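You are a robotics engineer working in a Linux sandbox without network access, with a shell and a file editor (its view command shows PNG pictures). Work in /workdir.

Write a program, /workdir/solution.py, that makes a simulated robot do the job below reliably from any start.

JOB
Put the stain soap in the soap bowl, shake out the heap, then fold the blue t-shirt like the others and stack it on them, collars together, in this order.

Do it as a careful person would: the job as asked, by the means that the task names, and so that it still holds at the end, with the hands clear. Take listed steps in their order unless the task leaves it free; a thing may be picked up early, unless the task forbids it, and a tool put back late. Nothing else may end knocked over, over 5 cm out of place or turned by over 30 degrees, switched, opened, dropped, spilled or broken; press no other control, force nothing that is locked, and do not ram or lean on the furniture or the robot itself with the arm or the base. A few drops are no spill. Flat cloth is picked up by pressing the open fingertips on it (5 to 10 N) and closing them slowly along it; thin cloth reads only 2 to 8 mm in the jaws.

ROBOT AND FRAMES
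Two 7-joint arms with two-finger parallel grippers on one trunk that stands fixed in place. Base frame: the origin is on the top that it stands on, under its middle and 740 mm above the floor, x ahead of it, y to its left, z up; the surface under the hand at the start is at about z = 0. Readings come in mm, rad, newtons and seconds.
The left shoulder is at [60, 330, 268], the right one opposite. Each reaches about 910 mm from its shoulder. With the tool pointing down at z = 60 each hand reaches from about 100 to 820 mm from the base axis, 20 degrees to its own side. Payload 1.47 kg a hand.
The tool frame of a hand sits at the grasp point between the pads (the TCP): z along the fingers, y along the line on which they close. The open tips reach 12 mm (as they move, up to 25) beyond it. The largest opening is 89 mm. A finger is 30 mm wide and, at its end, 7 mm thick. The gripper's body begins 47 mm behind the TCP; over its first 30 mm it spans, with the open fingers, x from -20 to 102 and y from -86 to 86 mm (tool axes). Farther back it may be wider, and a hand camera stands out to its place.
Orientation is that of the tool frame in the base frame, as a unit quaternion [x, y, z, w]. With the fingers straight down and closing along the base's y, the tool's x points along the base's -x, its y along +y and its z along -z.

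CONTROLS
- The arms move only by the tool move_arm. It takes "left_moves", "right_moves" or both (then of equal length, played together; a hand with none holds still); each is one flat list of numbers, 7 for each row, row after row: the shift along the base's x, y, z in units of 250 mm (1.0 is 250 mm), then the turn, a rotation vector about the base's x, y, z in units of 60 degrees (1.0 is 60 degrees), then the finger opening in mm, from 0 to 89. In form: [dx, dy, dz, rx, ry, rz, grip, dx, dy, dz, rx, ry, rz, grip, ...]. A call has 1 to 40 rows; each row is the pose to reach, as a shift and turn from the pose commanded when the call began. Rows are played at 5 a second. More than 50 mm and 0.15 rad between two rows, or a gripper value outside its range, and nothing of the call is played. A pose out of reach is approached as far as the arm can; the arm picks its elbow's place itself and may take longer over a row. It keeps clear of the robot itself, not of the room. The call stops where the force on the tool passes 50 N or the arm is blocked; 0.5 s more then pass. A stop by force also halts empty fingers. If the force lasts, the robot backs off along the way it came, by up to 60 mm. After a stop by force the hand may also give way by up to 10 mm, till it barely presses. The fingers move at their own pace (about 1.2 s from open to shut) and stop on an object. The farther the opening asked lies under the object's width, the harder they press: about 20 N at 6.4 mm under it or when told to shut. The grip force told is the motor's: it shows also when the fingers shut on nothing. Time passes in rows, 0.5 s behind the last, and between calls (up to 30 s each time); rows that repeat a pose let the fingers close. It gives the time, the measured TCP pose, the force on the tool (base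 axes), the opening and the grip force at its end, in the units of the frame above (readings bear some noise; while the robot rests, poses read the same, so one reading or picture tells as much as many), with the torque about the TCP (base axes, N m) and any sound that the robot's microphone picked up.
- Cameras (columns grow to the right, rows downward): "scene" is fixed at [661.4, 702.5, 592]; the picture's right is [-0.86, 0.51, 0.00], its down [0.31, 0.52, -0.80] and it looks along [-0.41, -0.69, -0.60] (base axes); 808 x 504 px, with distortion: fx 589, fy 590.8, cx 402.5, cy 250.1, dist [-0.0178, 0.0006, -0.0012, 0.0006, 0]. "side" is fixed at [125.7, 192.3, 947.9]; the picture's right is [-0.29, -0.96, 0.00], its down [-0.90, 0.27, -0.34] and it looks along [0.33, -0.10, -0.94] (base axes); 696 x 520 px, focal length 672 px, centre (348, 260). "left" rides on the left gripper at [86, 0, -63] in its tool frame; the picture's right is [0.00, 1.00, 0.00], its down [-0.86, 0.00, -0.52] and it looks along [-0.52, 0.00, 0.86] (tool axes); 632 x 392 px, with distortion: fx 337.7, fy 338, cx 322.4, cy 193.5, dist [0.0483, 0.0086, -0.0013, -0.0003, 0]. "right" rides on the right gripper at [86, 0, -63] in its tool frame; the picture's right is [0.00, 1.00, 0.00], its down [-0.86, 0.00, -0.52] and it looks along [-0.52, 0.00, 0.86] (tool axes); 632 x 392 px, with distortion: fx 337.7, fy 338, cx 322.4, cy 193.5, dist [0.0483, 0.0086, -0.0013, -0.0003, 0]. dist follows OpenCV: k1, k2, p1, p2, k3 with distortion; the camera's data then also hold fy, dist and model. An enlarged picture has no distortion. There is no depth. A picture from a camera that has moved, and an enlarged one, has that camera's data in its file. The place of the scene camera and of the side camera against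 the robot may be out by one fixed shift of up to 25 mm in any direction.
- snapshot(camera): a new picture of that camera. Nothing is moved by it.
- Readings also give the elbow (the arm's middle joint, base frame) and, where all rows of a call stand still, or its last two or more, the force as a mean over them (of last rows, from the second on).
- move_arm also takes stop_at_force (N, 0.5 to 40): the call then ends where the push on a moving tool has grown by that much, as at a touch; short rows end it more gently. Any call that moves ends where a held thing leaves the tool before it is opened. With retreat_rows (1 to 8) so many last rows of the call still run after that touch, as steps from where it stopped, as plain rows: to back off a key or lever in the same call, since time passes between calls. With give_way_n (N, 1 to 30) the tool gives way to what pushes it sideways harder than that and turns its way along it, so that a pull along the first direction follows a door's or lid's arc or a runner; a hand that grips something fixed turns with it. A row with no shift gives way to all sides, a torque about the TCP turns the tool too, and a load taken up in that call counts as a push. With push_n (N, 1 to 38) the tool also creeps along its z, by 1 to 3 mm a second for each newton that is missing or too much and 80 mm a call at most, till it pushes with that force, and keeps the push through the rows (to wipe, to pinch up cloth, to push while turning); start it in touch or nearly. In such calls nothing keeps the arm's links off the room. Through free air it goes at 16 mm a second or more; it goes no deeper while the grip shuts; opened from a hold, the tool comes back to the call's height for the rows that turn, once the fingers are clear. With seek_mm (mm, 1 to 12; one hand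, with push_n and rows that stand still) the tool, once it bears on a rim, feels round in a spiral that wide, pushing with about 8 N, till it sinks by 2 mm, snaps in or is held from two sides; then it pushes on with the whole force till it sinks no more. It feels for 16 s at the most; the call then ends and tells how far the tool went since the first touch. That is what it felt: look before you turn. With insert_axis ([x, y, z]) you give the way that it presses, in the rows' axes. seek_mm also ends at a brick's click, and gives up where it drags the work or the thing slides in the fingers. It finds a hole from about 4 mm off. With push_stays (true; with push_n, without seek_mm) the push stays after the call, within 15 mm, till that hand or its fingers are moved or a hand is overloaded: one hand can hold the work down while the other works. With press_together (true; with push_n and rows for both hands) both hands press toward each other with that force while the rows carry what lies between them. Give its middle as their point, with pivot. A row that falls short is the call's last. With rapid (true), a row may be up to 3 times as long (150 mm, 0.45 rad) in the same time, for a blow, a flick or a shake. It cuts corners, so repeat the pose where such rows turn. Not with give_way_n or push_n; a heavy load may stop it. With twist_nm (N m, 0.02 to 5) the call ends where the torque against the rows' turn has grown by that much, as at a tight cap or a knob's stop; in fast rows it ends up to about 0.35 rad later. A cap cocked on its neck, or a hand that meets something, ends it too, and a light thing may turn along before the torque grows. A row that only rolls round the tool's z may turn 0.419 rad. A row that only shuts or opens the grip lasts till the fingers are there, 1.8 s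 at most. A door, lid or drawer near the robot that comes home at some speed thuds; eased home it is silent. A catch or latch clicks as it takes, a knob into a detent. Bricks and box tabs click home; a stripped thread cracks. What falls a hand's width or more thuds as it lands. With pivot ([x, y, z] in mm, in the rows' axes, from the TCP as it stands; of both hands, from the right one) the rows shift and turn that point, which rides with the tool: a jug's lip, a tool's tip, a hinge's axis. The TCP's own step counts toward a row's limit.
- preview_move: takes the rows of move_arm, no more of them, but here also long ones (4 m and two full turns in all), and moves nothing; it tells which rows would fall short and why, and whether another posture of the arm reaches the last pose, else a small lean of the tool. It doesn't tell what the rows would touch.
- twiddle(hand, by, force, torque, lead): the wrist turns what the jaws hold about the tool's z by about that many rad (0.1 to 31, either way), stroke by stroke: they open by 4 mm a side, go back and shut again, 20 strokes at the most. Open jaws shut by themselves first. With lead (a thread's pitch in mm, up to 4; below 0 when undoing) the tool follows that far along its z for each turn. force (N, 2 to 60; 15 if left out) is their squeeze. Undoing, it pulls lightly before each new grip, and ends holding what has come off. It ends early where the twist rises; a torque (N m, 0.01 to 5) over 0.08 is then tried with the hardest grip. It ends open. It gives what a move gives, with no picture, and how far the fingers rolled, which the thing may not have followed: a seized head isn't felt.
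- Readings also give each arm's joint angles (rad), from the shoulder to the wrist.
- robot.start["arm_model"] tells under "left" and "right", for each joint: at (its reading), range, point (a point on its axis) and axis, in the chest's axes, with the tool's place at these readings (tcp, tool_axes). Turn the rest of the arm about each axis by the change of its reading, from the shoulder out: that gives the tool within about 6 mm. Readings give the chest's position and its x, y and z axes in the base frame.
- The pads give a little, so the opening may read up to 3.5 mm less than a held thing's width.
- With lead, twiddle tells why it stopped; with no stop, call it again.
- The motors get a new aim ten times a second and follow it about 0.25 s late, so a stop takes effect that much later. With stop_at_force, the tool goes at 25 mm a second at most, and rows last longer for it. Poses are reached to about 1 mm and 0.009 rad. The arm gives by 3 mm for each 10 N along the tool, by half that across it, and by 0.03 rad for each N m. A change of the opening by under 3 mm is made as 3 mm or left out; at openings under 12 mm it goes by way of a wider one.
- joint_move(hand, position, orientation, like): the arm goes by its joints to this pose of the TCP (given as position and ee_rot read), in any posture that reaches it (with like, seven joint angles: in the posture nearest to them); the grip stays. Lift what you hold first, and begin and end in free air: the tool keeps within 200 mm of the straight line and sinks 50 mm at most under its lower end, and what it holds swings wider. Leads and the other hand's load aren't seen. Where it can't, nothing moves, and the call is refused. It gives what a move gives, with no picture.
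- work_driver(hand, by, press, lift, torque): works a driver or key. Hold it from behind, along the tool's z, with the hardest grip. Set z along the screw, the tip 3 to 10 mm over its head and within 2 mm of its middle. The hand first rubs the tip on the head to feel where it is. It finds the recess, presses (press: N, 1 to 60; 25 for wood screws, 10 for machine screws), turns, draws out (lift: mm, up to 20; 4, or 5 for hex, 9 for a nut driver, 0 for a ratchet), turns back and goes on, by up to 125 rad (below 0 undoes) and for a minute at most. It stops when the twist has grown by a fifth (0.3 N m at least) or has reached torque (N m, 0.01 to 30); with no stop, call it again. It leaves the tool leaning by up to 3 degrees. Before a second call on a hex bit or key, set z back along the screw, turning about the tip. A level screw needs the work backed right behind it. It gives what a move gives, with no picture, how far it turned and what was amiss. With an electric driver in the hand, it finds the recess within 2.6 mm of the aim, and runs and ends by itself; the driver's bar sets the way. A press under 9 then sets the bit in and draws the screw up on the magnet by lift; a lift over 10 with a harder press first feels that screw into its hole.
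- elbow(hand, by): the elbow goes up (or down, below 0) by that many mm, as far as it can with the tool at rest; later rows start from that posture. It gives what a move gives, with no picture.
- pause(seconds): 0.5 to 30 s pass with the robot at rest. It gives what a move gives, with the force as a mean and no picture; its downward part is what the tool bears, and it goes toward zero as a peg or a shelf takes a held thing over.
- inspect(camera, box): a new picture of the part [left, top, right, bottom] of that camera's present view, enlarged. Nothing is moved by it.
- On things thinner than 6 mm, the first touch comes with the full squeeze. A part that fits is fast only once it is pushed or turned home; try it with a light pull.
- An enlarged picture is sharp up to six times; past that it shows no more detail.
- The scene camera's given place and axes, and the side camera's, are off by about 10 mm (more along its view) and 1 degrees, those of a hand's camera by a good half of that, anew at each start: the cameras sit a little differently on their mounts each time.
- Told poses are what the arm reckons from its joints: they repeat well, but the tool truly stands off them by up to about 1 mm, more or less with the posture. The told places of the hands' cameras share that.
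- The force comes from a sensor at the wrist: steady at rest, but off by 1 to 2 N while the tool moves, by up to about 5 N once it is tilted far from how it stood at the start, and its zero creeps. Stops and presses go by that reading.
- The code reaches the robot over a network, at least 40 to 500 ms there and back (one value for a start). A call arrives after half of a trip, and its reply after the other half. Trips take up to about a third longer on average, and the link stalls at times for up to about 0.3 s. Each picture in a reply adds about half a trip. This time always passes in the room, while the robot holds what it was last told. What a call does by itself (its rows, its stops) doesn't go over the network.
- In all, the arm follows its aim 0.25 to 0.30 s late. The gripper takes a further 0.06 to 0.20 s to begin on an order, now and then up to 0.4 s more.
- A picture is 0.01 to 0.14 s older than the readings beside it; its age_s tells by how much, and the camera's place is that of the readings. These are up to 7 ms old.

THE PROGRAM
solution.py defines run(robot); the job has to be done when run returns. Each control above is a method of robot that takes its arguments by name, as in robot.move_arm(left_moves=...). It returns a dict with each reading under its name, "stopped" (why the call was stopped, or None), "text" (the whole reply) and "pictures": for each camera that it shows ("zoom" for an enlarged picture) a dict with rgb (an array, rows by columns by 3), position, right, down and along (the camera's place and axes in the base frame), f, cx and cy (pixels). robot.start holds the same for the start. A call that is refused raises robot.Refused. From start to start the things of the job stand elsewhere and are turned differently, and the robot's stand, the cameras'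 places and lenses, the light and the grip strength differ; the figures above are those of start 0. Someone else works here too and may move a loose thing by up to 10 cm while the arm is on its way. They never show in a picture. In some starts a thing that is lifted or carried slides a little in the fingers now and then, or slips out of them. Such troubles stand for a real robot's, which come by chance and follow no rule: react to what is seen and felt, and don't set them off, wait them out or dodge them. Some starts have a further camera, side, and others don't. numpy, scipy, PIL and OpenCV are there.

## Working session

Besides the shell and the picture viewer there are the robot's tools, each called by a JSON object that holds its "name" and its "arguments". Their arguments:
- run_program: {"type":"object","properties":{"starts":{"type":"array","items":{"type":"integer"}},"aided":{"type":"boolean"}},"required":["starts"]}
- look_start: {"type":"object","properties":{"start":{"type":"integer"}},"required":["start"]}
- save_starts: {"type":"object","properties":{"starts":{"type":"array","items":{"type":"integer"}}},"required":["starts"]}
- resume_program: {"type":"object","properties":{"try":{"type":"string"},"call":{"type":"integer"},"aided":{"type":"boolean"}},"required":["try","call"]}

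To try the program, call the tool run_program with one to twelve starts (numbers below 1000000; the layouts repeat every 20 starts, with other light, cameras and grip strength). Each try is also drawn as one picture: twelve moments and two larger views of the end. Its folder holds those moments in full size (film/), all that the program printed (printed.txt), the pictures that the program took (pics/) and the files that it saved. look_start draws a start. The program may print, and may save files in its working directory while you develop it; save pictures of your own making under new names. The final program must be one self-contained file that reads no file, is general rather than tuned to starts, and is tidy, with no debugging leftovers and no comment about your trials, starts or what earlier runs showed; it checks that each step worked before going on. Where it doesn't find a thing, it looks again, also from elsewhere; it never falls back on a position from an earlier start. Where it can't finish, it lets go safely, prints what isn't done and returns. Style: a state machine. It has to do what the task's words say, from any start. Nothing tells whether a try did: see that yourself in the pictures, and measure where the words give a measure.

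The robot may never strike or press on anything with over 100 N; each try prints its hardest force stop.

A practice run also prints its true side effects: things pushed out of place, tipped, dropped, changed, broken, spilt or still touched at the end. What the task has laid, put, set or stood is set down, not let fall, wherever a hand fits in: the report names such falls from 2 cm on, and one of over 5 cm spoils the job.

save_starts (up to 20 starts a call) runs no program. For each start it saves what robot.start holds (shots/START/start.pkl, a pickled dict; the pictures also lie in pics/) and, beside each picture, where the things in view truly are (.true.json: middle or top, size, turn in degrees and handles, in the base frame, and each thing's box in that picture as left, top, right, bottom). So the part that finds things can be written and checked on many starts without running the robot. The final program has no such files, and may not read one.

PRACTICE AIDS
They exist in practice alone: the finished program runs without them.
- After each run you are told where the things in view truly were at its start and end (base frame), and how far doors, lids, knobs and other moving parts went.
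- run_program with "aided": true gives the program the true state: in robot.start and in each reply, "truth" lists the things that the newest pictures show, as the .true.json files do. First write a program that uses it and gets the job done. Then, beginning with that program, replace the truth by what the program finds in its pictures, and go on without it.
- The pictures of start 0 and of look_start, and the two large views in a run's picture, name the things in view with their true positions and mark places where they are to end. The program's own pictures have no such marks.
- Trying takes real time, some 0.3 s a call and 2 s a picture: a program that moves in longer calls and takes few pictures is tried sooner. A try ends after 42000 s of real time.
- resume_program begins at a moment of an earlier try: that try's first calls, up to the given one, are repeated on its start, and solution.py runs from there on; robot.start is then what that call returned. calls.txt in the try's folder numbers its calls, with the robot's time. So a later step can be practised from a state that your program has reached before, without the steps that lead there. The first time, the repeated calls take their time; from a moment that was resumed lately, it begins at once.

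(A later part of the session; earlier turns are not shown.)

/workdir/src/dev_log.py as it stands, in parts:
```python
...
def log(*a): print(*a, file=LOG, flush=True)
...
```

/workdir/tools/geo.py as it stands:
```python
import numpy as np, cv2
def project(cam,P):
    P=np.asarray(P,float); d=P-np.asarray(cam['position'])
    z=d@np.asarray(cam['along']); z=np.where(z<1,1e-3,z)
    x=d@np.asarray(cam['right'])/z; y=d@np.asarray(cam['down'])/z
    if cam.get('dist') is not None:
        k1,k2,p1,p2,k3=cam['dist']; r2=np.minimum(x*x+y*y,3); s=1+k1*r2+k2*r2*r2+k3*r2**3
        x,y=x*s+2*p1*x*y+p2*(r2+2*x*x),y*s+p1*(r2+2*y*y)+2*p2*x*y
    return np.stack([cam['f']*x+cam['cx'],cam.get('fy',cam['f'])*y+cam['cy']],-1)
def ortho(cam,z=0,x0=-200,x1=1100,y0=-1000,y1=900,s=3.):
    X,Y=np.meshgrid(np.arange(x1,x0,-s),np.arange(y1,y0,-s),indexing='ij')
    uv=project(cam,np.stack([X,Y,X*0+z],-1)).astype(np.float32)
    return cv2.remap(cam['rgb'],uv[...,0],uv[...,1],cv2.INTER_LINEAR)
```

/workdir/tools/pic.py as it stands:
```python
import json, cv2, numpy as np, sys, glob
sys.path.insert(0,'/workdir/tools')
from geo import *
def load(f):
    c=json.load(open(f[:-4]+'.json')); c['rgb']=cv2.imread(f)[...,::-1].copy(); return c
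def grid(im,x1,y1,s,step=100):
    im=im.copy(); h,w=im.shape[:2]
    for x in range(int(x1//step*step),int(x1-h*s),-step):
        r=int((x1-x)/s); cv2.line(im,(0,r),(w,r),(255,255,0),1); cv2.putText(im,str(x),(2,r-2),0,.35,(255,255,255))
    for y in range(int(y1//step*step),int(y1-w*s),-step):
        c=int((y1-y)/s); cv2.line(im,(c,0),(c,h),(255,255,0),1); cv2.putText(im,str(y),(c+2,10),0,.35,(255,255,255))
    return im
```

View /workdir/view/a.jpg

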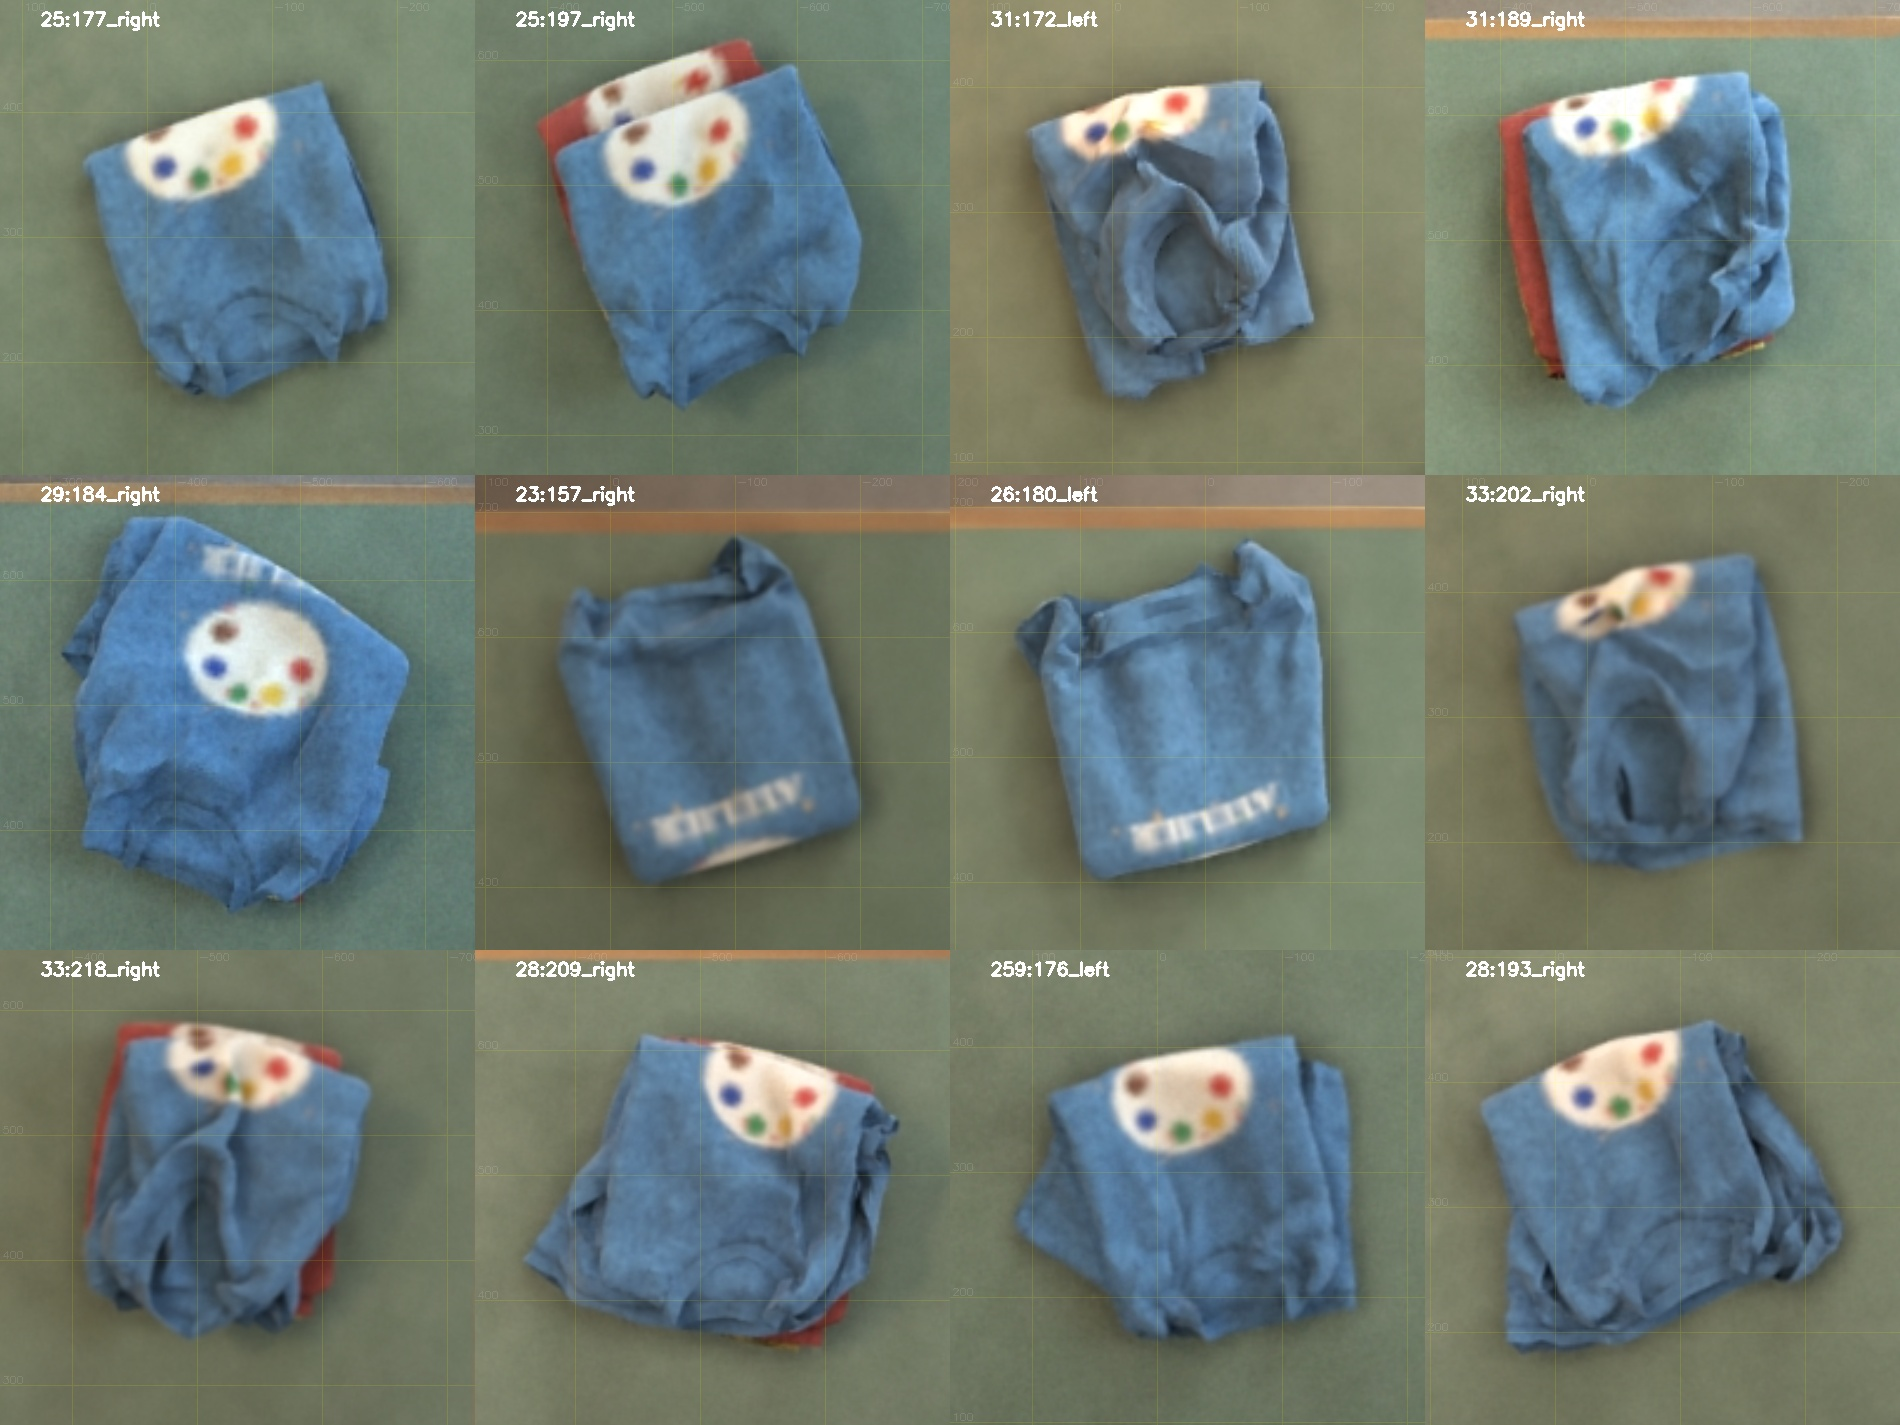

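```bash
cd /workdir; python3 - <<'E'
import glob,re
for d in sorted(glob.glob('runs/008_*')):
    L=open(d+'/log.txt').read().split('\n'); out=[]; tp=0; tot=0; act=0
    for l in L:
        m=re.match(r'(\d+) (\w+) t ([\d.]+) real (\d+)',l)
        if not m: continue
        t=float(m[3]); tot+=int(m[4])
        if 'push_n' in l:
            out.append('%.1f:'%(t-tp)+'/'.join('%s@%s'%(o,z) for z,o in re.findall(r', (-?\d+)\] ([\d.]+) \[',l)))
        if t: tp=t
    print(d[-7:],tot//60,'min',' '.join(out))
E
grep -h "held thing\|SHORT\|short" runs/008_*/log.txt | cut -c1-330 | head
python3 - <<'E'
import sys; sys.path.insert(0,'/workdir/tools')
from pic import *
out=[]
for f,z,x,y,h in (('runs/008_start25/pics/099_left.png',3,420,-40,300),('runs/008_start33/pics/127_left.png',3,420,-10,300)):
    c=load(f); o=ortho(c,z,x-h,x+h,y-h,y+h,.95); out.append(cv2.addWeighted(o,.88,grid(o,x+h,y+h,.95,50),.12,0))
c=load('runs/004_start9/pics/006_right.png'); print(c['position']); x,y,h=480,-440,150
o=ortho(c,35,x-h,x+h,y-h,y+h,.475); out.append(cv2.addWeighted(o,.88,grid(o,x+h,y+h,.475,50),.12,0))
cv2.imwrite('view/a.jpg',np.hstack(out)[...,::-1])
E
```

```text
start23 100 min 7.6:6.8@28/6.4@30 3.7:3.6@27/4.0@27 7.0:5.2@27/4.0@27 4.1:3.2@27/4.4@29 7.5:4.4@32/4.0@31 7.7:6.0@30
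start25 100 min 7.5:4.8@28/6.4@30 6.9:4.0@28/3.6@27 6.9:4.0@27 6.9:4.0@26 2.9:2.0@29 2.9:2.9@29 7.3:4.0@29/4.0@31 4.9:8.8@35/9.2@36
tart259 70 min 7.4:4.1@26/6.4@30 4.0:3.6@27/3.6@27 3.6:4.1@28 3.8:4.1@29 2.8:4.3@28 2.8:2.4@28 7.2:4.8@32/4.3@31
start26 96 min 4.1:5.2@27/6.9@32 4.1:3.6@26/3.6@27 6.9:6.9@27 2.9:2.8@26 6.8:4.3@28 2.8:2.4@27 7.3:7.1@32/7.1@32 7.7:8.4@34/6.4@31
start27 2 min 
start28 105 min 7.6:4.4@27/6.7@30 4.0:3.6@27/8.0@31 3.8:4.4@27/3.6@30 7.0:4.0@27 7.0:6.1@30 7.1:6.1@27/6.7@29 7.4:4.0@31/4.0@30 4.6:10.7@33
start29 80 min 4.5:4.8@28/2.0@31 6.9:3.6@27/5.3@27 6.9:3.6@27 6.9:4.5@29 2.9:2.5@26 2.9:3.1@28 4.9:4.5@29/5.3@29
start30 62 min 4.1:5.2@27/6.0@29 3.6:4.0@27/3.6@26 7.0:4.8@27/6.4@27 6.9:2.4@27/2.8@26
start31 80 min 7.4:4.4@28/2.0@31 6.8:4.0@27/4.0@28 6.8:4.0@27/4.8@27 3.8:2.4@30/4.0@28 4.0:2.4@27 5.4:9.6@34
start33 104 min 4.5:4.0@27/2.0@31 7.1:4.4@28/4.4@27 7.0:4.4@27/4.0@28 3.9:3.6@27 7.1:4.4@30 3.1:2.4@28 3.2:2.4@27 7.5:3.2@27 4.7:7.6@30
start34 61 min 7.7:6.5@28/6.5@29 6.9:4.3@27/6.8@32
start35 93 min 7.6:5.2@28/6.8@28 7.0:4.0@27/1.6@28 7.0:4.4@28/4.8@26 3.9:3.2@29 4.2:4.4@27 7.0:3.6@26 3.0:3.2@28 3.4:3.2@29
24 move_arm t 32.1 real 7 20  R [499, -306, 191] 36.0 [0.0, 0.0, 0.4] stopped in row 4 (right hand): the held thing left the tool; the commanded pose is now the measured one  | q [0.0, -0.1, 0.0, 2.2, 0.0, 1.0, -0.3]
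soap trouble stopped in row 4 (right hand): the held thing left the tool; the commanded pose is now the measured one
24 move_arm t 40.7 real 14 20  R [160, 181, 173] 36.0 [0.1, -0.1, 0.2]  ['right hand out of reach, approached as far as the arm can: row 18 (row 18: the arm would meet the other arm; short by 45.0 mm and 0.0 rad)'] | q [0.7, 0.3, 0.8, 1.9, -0.2, 1.0, 1.7]
soap trouble a move fell short
[441.1, -400.7, 429.1]
```

View /workdir/view/a.jpg

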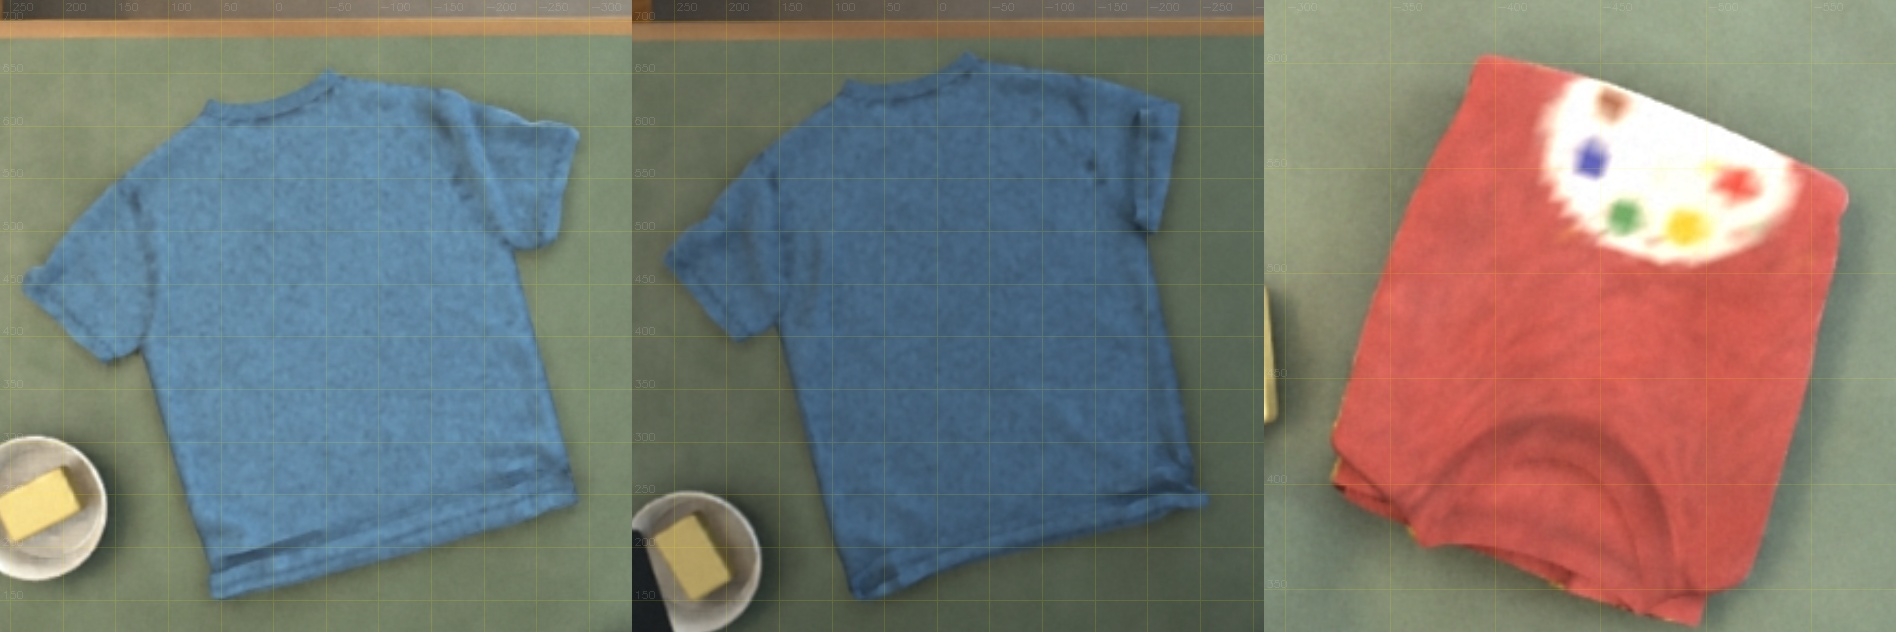

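```bash
cd /workdir; ls; ls src tools runs | head -100; wc -l src/* tools/*
```

```text
dev
pics
runs
shots
solution.py
src
start0
tools
view
runs:
002_start0
003_start12
004_start10
004_start13
004_start17
004_start19
004_start6
004_start9
005_start119
005_start139
005_start159
005_start179
005_start19
005_start199
005_start219
005_start239
005_start39
005_start59
005_start79
005_start99
006_start119
006_start139
006_start159
006_start179
006_start19
006_start199
006_start219
006_start239
006_start39
006_start59
006_start79
006_start99
007_start19
008_start23
008_start25
008_start259
008_start26
008_start27
008_start28
008_start29
008_start30
008_start31
008_start33
008_start34
008_start35

src:
a_motion.py
dev_log.py
e4.py
e5.py

tools:
fake.py
fake2.py
geo.py
mont.py
pic.py
stages.py
zoomlook.py
  288 src/a_motion.py
   33 src/dev_log.py
  187 src/e4.py
   11 src/e5.py
   50 tools/fake.py
   14 tools/fake2.py
   13 tools/geo.py
   19 tools/mont.py
   12 tools/pic.py
   17 tools/stages.py
   13 tools/zoomlook.py
  657 total
```

```bash
cd /workdir; cat src/a_motion.py
```

```text
import itertools

import cv2
import numpy as np
from scipy.optimize import least_squares
from scipy.spatial.transform import Rotation as Rot

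HANDS = ('left', 'right')
OTHER = {'left': 'right', 'right': 'left'}
SIDE = {'left': 1, 'right': -1}
TIP = 24.0                      # the shut fingertips reach this far beyond the TCP
DOWN = Rot.from_quat([1, 0, 0, 0])


class Trouble(Exception):
    """A step went wrong in a way that calls for letting go and looking again."""


def unit(degrees):
    return np.array([np.cos(np.radians(degrees)), np.sin(np.radians(degrees))])


def heading(v):
    return float(np.degrees(np.arctan2(v[1], v[0])))


def wrap(angle, period=360.0):
    return (angle + period / 2) % period - period / 2


def norm(v):
    return np.linalg.norm(v, axis=-1)


def at(xy, z):
    return np.array([xy[0], xy[1], z], float)


def tool(camera, lean=0.0, toward=None):
    """Fingers down with the hand camera on the side `camera`, then leaning to the heading `toward`."""
    axis = at(unit((camera if toward is None else toward) - 90), 0)
    return Rot.from_rotvec(np.radians(lean) * axis) * Rot.from_euler('z', camera, degrees=True) * DOWN


def tcp_of(pose):
    return pose[0] - TIP * pose[1].apply([0, 0, 1])


def between(a, b, share):
    turn = (b[1] * a[1].inv()).as_rotvec()
    return a[0] + share * (b[0] - a[0]), Rot.from_rotvec(share * turn) * a[1]


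class Arm:
    """Kinematics of one arm, for many postures at once."""

    def __init__(self, model, chest):
        self.zero = np.array(model['at'])
        self.limits = np.array(model['range'])
        self.points = np.array(model['point']) + chest
        self.axes = np.array(model['axis']) / norm(np.array(model['axis']))[:, None]
        self.tcp = np.array(model['tcp']) + chest
        self.frame = Rot.from_matrix(np.array(model['tool_axes']).T).as_matrix()
        self.skew = [np.cross(np.eye(3), a) for a in self.axes]
        self.base = self.points[0, :2]

    def forward(self, q):
        turn, shift = np.tile(np.eye(3), (len(q), 1, 1)), np.zeros((len(q), 3))
        points, axes = [], []
        for i, k in enumerate(self.skew):
            points.append(turn @ self.points[i] + shift)
            axes.append(turn @ self.axes[i])
            a = (q[:, i] - self.zero[i])[:, None, None]
            turn = turn @ (np.eye(3) + np.sin(a) * k + (1 - np.cos(a)) * (k @ k))
            shift = points[-1] - turn @ self.points[i]
        return turn @ self.tcp + shift, turn @ self.frame, np.stack(points, 1), np.stack(axes, 1)

    def inverse(self, q, tcp, frame, steps, freedom=(1, 1, .4, 1, 1, 1, 1)):
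        """Damped least squares from q; gives the postures and what is left of the error."""
        weight = np.array(freedom)
        for step in range(steps + 1):
            t, m, points, axes = self.forward(q)
            error = np.c_[(tcp - t) / 300, Rot.from_matrix(frame @ m.transpose(0, 2, 1)).as_rotvec()]
            if step == steps:
                return q, norm(error)
            jac = np.concatenate([np.cross(axes, t[:, None] - points) / 300, axes], 2) * weight[:, None] ** .5
            gain = np.linalg.solve(jac.transpose(0, 2, 1) @ jac + 5e-4 * np.eye(6), error[..., None])
            dq = (jac @ gain)[..., 0] * weight ** .5
            q = np.clip(q + dq / np.maximum(1, abs(dq).max(1, keepdims=True) / .4), *self.limits.T)

    def posture(self, tcp, frame):
        """The elbow-up posture for each pose."""
        out = tcp[:, :2] - self.base
        bearing = np.arctan2(out[:, 1], out[:, 0])
        spin = np.arctan2(frame[:, 1, 0], frame[:, 0, 0]) - bearing
        q = np.tile([0, 0, 0, 1.9, 0, 1.2, 0], (len(tcp), 1))
        axes = self.forward(q[:1])[3][0]
        q[:, 0] = bearing * np.sign(axes[0, 2])
        q[:, 6] = wrap(spin, 2 * np.pi) * np.sign(axes[6, 2])
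        return self.inverse(q, tcp, frame, 12, (1, 1, .02, 1, 1, 1, 1))

    def balls(self, q):
        """The arm as balls (x, y, z, radius): column, upper arm, forearm, wrist, gripper and camera."""
        t, m, p, _ = self.forward(q)
        y, z = m[:, :, 1], m[:, :, 2]
        camera = t + m @ [86, 0, -70]
        rods = [(p[:, 0] - [0, 0, 230], p[:, 0], 60, 4), (p[:, 0], p[:, 2], 60, 5), (p[:, 3], p[:, 4], 55, 6),
                (p[:, 4] + 20 * z, t - 180 * z, 50, 2), (t - 150 * z, t - 85 * z, 44, 2),
                (t - 55 * z - 42 * y, t - 55 * z + 42 * y, 26, 3), (camera, camera, 24, 1), (t - 15 * z, t, 20, 2)]
        return np.stack([np.c_[a + k * (b - a), np.full(len(q), r)]
                         for a, b, r, n in rods for k in np.linspace(0, 1, n)], 1)

    def follow(self, paths, counts, start=None):
        """Tracks paths of fingertip poses; gives for each its first posture, its strain and its balls."""
        tips = np.array([[p[0] for p in path] for path in paths])
        turns = [Rot.concatenate([path[k][1] for path in paths]) for k in range(len(paths[0]))]
        frame = turns[0].as_matrix()
        if start is None:
            q, miss = self.posture(tips[:, 0] - TIP * frame[:, :, 2], frame)
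        else:
            q, miss = np.tile(start, (len(paths), 1)), np.zeros(len(paths))
        postures, jump = [q], np.zeros(len(paths))
        for k, count in enumerate(counts):
            turn = (turns[k + 1] * turns[k].inv()).as_rotvec()
            for share in np.arange(1, count + 1) / count:
                frame = (Rot.from_rotvec(share * turn) * turns[k]).as_matrix()
                tip = tips[:, k] + share * (tips[:, k + 1] - tips[:, k])
                q, error = self.inverse(q, tip - TIP * frame[:, :, 2], frame, 4)
                miss, jump = np.maximum(miss, error), np.maximum(jump, abs(q - postures[-1]).max(1))
                postures.append(q)
        q = np.stack(postures, 1)
        balls = self.balls(q.reshape(-1, 7)).reshape(*q.shape[:2], -1, 4)
        over = lambda x: np.maximum(x, 0).reshape(len(paths), -1).max(1)
        room = np.minimum(q - self.limits[:, 0], self.limits[:, 1] - q)
        hand, links = balls[:, :, 15:], balls[:, :, 9:17]
        strain = (2000 * over(miss - .004) + 30 * over(jump - .6) + 100 * over(.12 - room) + 30 * over(1.0 - q[..., 3])
                  + 20 * over(.45 - abs(q[..., 5])) + 5 * over(abs(q[..., 6]) - 2.4)
                  + over(90 + links[..., 3] - links[..., 2]) / 5 + over(38 - hand[:, :, :-2, 2])
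                  + over(85 + hand[..., 3] - norm(hand[..., :2] - self.base) - np.maximum(hand[..., 2] - 330, 0)) / 2
                  + over(85 + balls[:, :, 9:, 3] - norm(balls[:, :, 9:, :2])) / 2)
        return q[:, 0], strain, balls


def gap(a, b):
    """Least distance between two arms' balls that move in step."""
    return (norm(a[..., :, None, :3] - b[..., None, :, :3]) - a[..., :, None, 3] - b[..., None, :, 3]).min()


class Option:
    """One way for a hand to do a step: a path of fingertip poses, its cost and the choices behind it."""

    def __init__(self, path, cost=0.0, **choices):
        self.path, self.cost, self.posture = path, cost, None
        self.__dict__.update(choices)


class Rig:
    """The two arms, moved by fingertip poses."""
    FEASIBLE = 25.0

    def __init__(self, robot):
        self.robot, self.last = robot, robot.start
        chest = np.array(robot.start['chest position'])
        self.arms = {h: Arm(robot.start['arm_model'][h], chest) for h in HANDS}
        self.pose = {h: self.measured(h) for h in HANDS}
        self.grip = {h: min(89.0, round(self.opening(h))) for h in HANDS}

    def measured(self, hand):
        turn = Rot.from_quat(self.last[hand + '_ee_rot'])
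        return np.array(self.last[hand + '_position']) + TIP * turn.apply([0, 0, 1]), turn

    def opening(self, hand):
        return self.last[hand + '_opening']

    def force(self, hand):
        return np.array(self.last[hand + '_force'])

    def joints(self, hand):
        return np.array(self.last[hand + '_joint angles'])

    @staticmethod
    def rest_pose(hand):
        return np.array([330.0, 370.0 * SIDE[hand], 360.0]), tool(0, 10)

    def choose(self, options, here=False):
        """The cheapest option for each hand that is in reach and clear of the other arm, and its cost."""
        paths = [o.path for group in options.values() for o in group]
        tips = np.array([[p[0] for p in path] for path in paths])
        turns = [Rot.concatenate([path[k][1] for path in paths]) for k in range(tips.shape[1])]
        counts = [int(max(norm(tips[:, k + 1] - tips[:, k]).max() / 90,
                          (turns[k + 1] * turns[k].inv()).magnitude().max() / .35)) + 1 for k in range(len(turns) - 1)]
        ranked = {}
        for hand in HANDS:
            group = options.get(hand) or [Option([self.pose[hand] if here else self.rest_pose(hand)] * len(turns))]
            if hand in options:
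                postures, strain, balls = self.arms[hand].follow([o.path for o in group], counts,
                                                                 self.joints(hand) if here else None)
            else:
                postures, strain, balls = self.arms[hand].follow([group[0].path[:1]], [], self.joints(hand) if here else None)
                strain[:] = 0
            total = strain + [o.cost for o in group]
            ranked[hand] = [(total[i], group[i], postures[i], balls[i].astype(np.float32)) for i in np.argsort(total)[:14]]
        best, best_cost = None, np.inf
        for left, right in sorted(itertools.product(*ranked.values()), key=lambda pair: pair[0][0] + pair[1][0]):
            cost = left[0] + right[0]
            if cost >= best_cost:
                break
            cost += max(0, 50 - gap(left[3], right[3])) ** 2 / 50
            if cost < best_cost:
                best, best_cost = dict(zip(HANDS, (left, right))), cost
        for hand in options:
            best[hand][1].posture = best[hand][2]
        return {hand: best[hand][1] for hand in options}, best_cost

    def rows(self, hand, steps):
        tcp, turn = tcp_of(self.pose[hand]), self.pose[hand][1]
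        return [float(v) for pose, grip in steps
                for v in (*(tcp_of(pose) - tcp) / 250, *(pose[1] * turn.inv()).as_rotvec() / (np.pi / 3), grip)]

    def play(self, plan, **how):
        """Plays rows of (pose, opening) for one or both hands; raises Trouble where they fall short."""
        total = len(next(iter(plan.values())))
        size = -(-total // -(-total // 40))
        touching = 'push_n' in how or 'stop_at_force' in how
        for first in range(0, total, size):
            part = {hand: steps[first:first + size] for hand, steps in plan.items()}
            self.last = self.robot.move_arm(**{h + '_moves': self.rows(h, s) for h, s in part.items()}, **how)
            short = False
            for hand, steps in part.items():
                aim, self.grip[hand] = steps[-1]
                now = self.measured(hand)
                off = norm(now[0] - aim[0]) > 14 or (now[1] * aim[1].inv()).magnitude() > .08
                self.pose[hand] = now if off or touching or self.last['stopped'] else aim
                short |= off
            if not touching and (short or self.last['stopped']):
                raise Trouble(self.last['stopped'] or 'a move fell short')

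    def move(self, paths, grip=None, step=48.0, hold=0, **how):
        """Moves the hands in step through their fingertip poses, by at most `step` mm a row."""
        turn = min(.44, step * .003) if step > 50 else .145
        now, plan = {h: self.pose[h] for h in paths}, {h: [] for h in paths}
        grips = {h: self.grip[h] if grip is None else grip for h in paths}
        for aims in zip(*paths.values()):
            aims = dict(zip(paths, aims))
            count = 1
            for hand, aim in aims.items():
                angle = (aim[1] * now[hand][1].inv()).magnitude()
                count = max(count, int((norm(aim[0] - now[hand][0]) + TIP * angle) / step) + 1, int(angle / turn) + 1)
            for hand, aim in aims.items():
                plan[hand] += [(between(now[hand], aim, k / count), grips[hand]) for k in range(1, count + 1)]
            now = aims
        if step > 50:
            how['rapid'] = True
        self.play({h: steps + steps[-1:] * hold for h, steps in plan.items()}, **how)

    def shift(self, hands, by, **how):
        self.move({h: [(self.pose[h][0] + by, self.pose[h][1])] for h in hands}, **how)

    def set_grip(self, hands, opening):
        self.play({h: [(self.pose[h], opening)] for h in hands})

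    def jump(self, hand, pose, posture=None):
        """Goes by the joints to a pose in free air."""
        tcp = tcp_of(pose)
        if posture is None:
            posture = self.arms[hand].posture(tcp[None], pose[1].as_matrix()[None])[0][0]
        if abs(posture - self.joints(hand)).max() < .25 and norm(pose[0] - self.pose[hand][0]) < 5:
            return
        try:
            self.last = self.robot.joint_move(hand=hand, position=tcp.tolist(), orientation=pose[1].as_quat().tolist(),
                                              like=[float(v) for v in posture])
        except self.robot.Refused as refusal:
            raise Trouble(str(refusal))
        self.pose[hand] = pose
        if self.last['stopped'] or norm(self.measured(hand)[0] - pose[0]) > 14:
            self.pose[hand] = self.measured(hand)
            raise Trouble(self.last['stopped'] or 'a move fell short')

    def rest(self, hands=HANDS):
        for hand in sorted(hands, key=lambda h: -self.pose[h][0][2]):
            self.jump(hand, self.rest_pose(hand))

    def approach(self, chosen, opening):
        """Brings the hands to the first poses of their options, and any idle hand to rest."""
        self.rest([h for h in HANDS if h not in chosen or self.pose[h][0][1] * SIDE[h] < 300])
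        self.set_grip(chosen, opening)
        for hand, option in chosen.items():
            self.jump(hand, option.path[0], option.posture)
```

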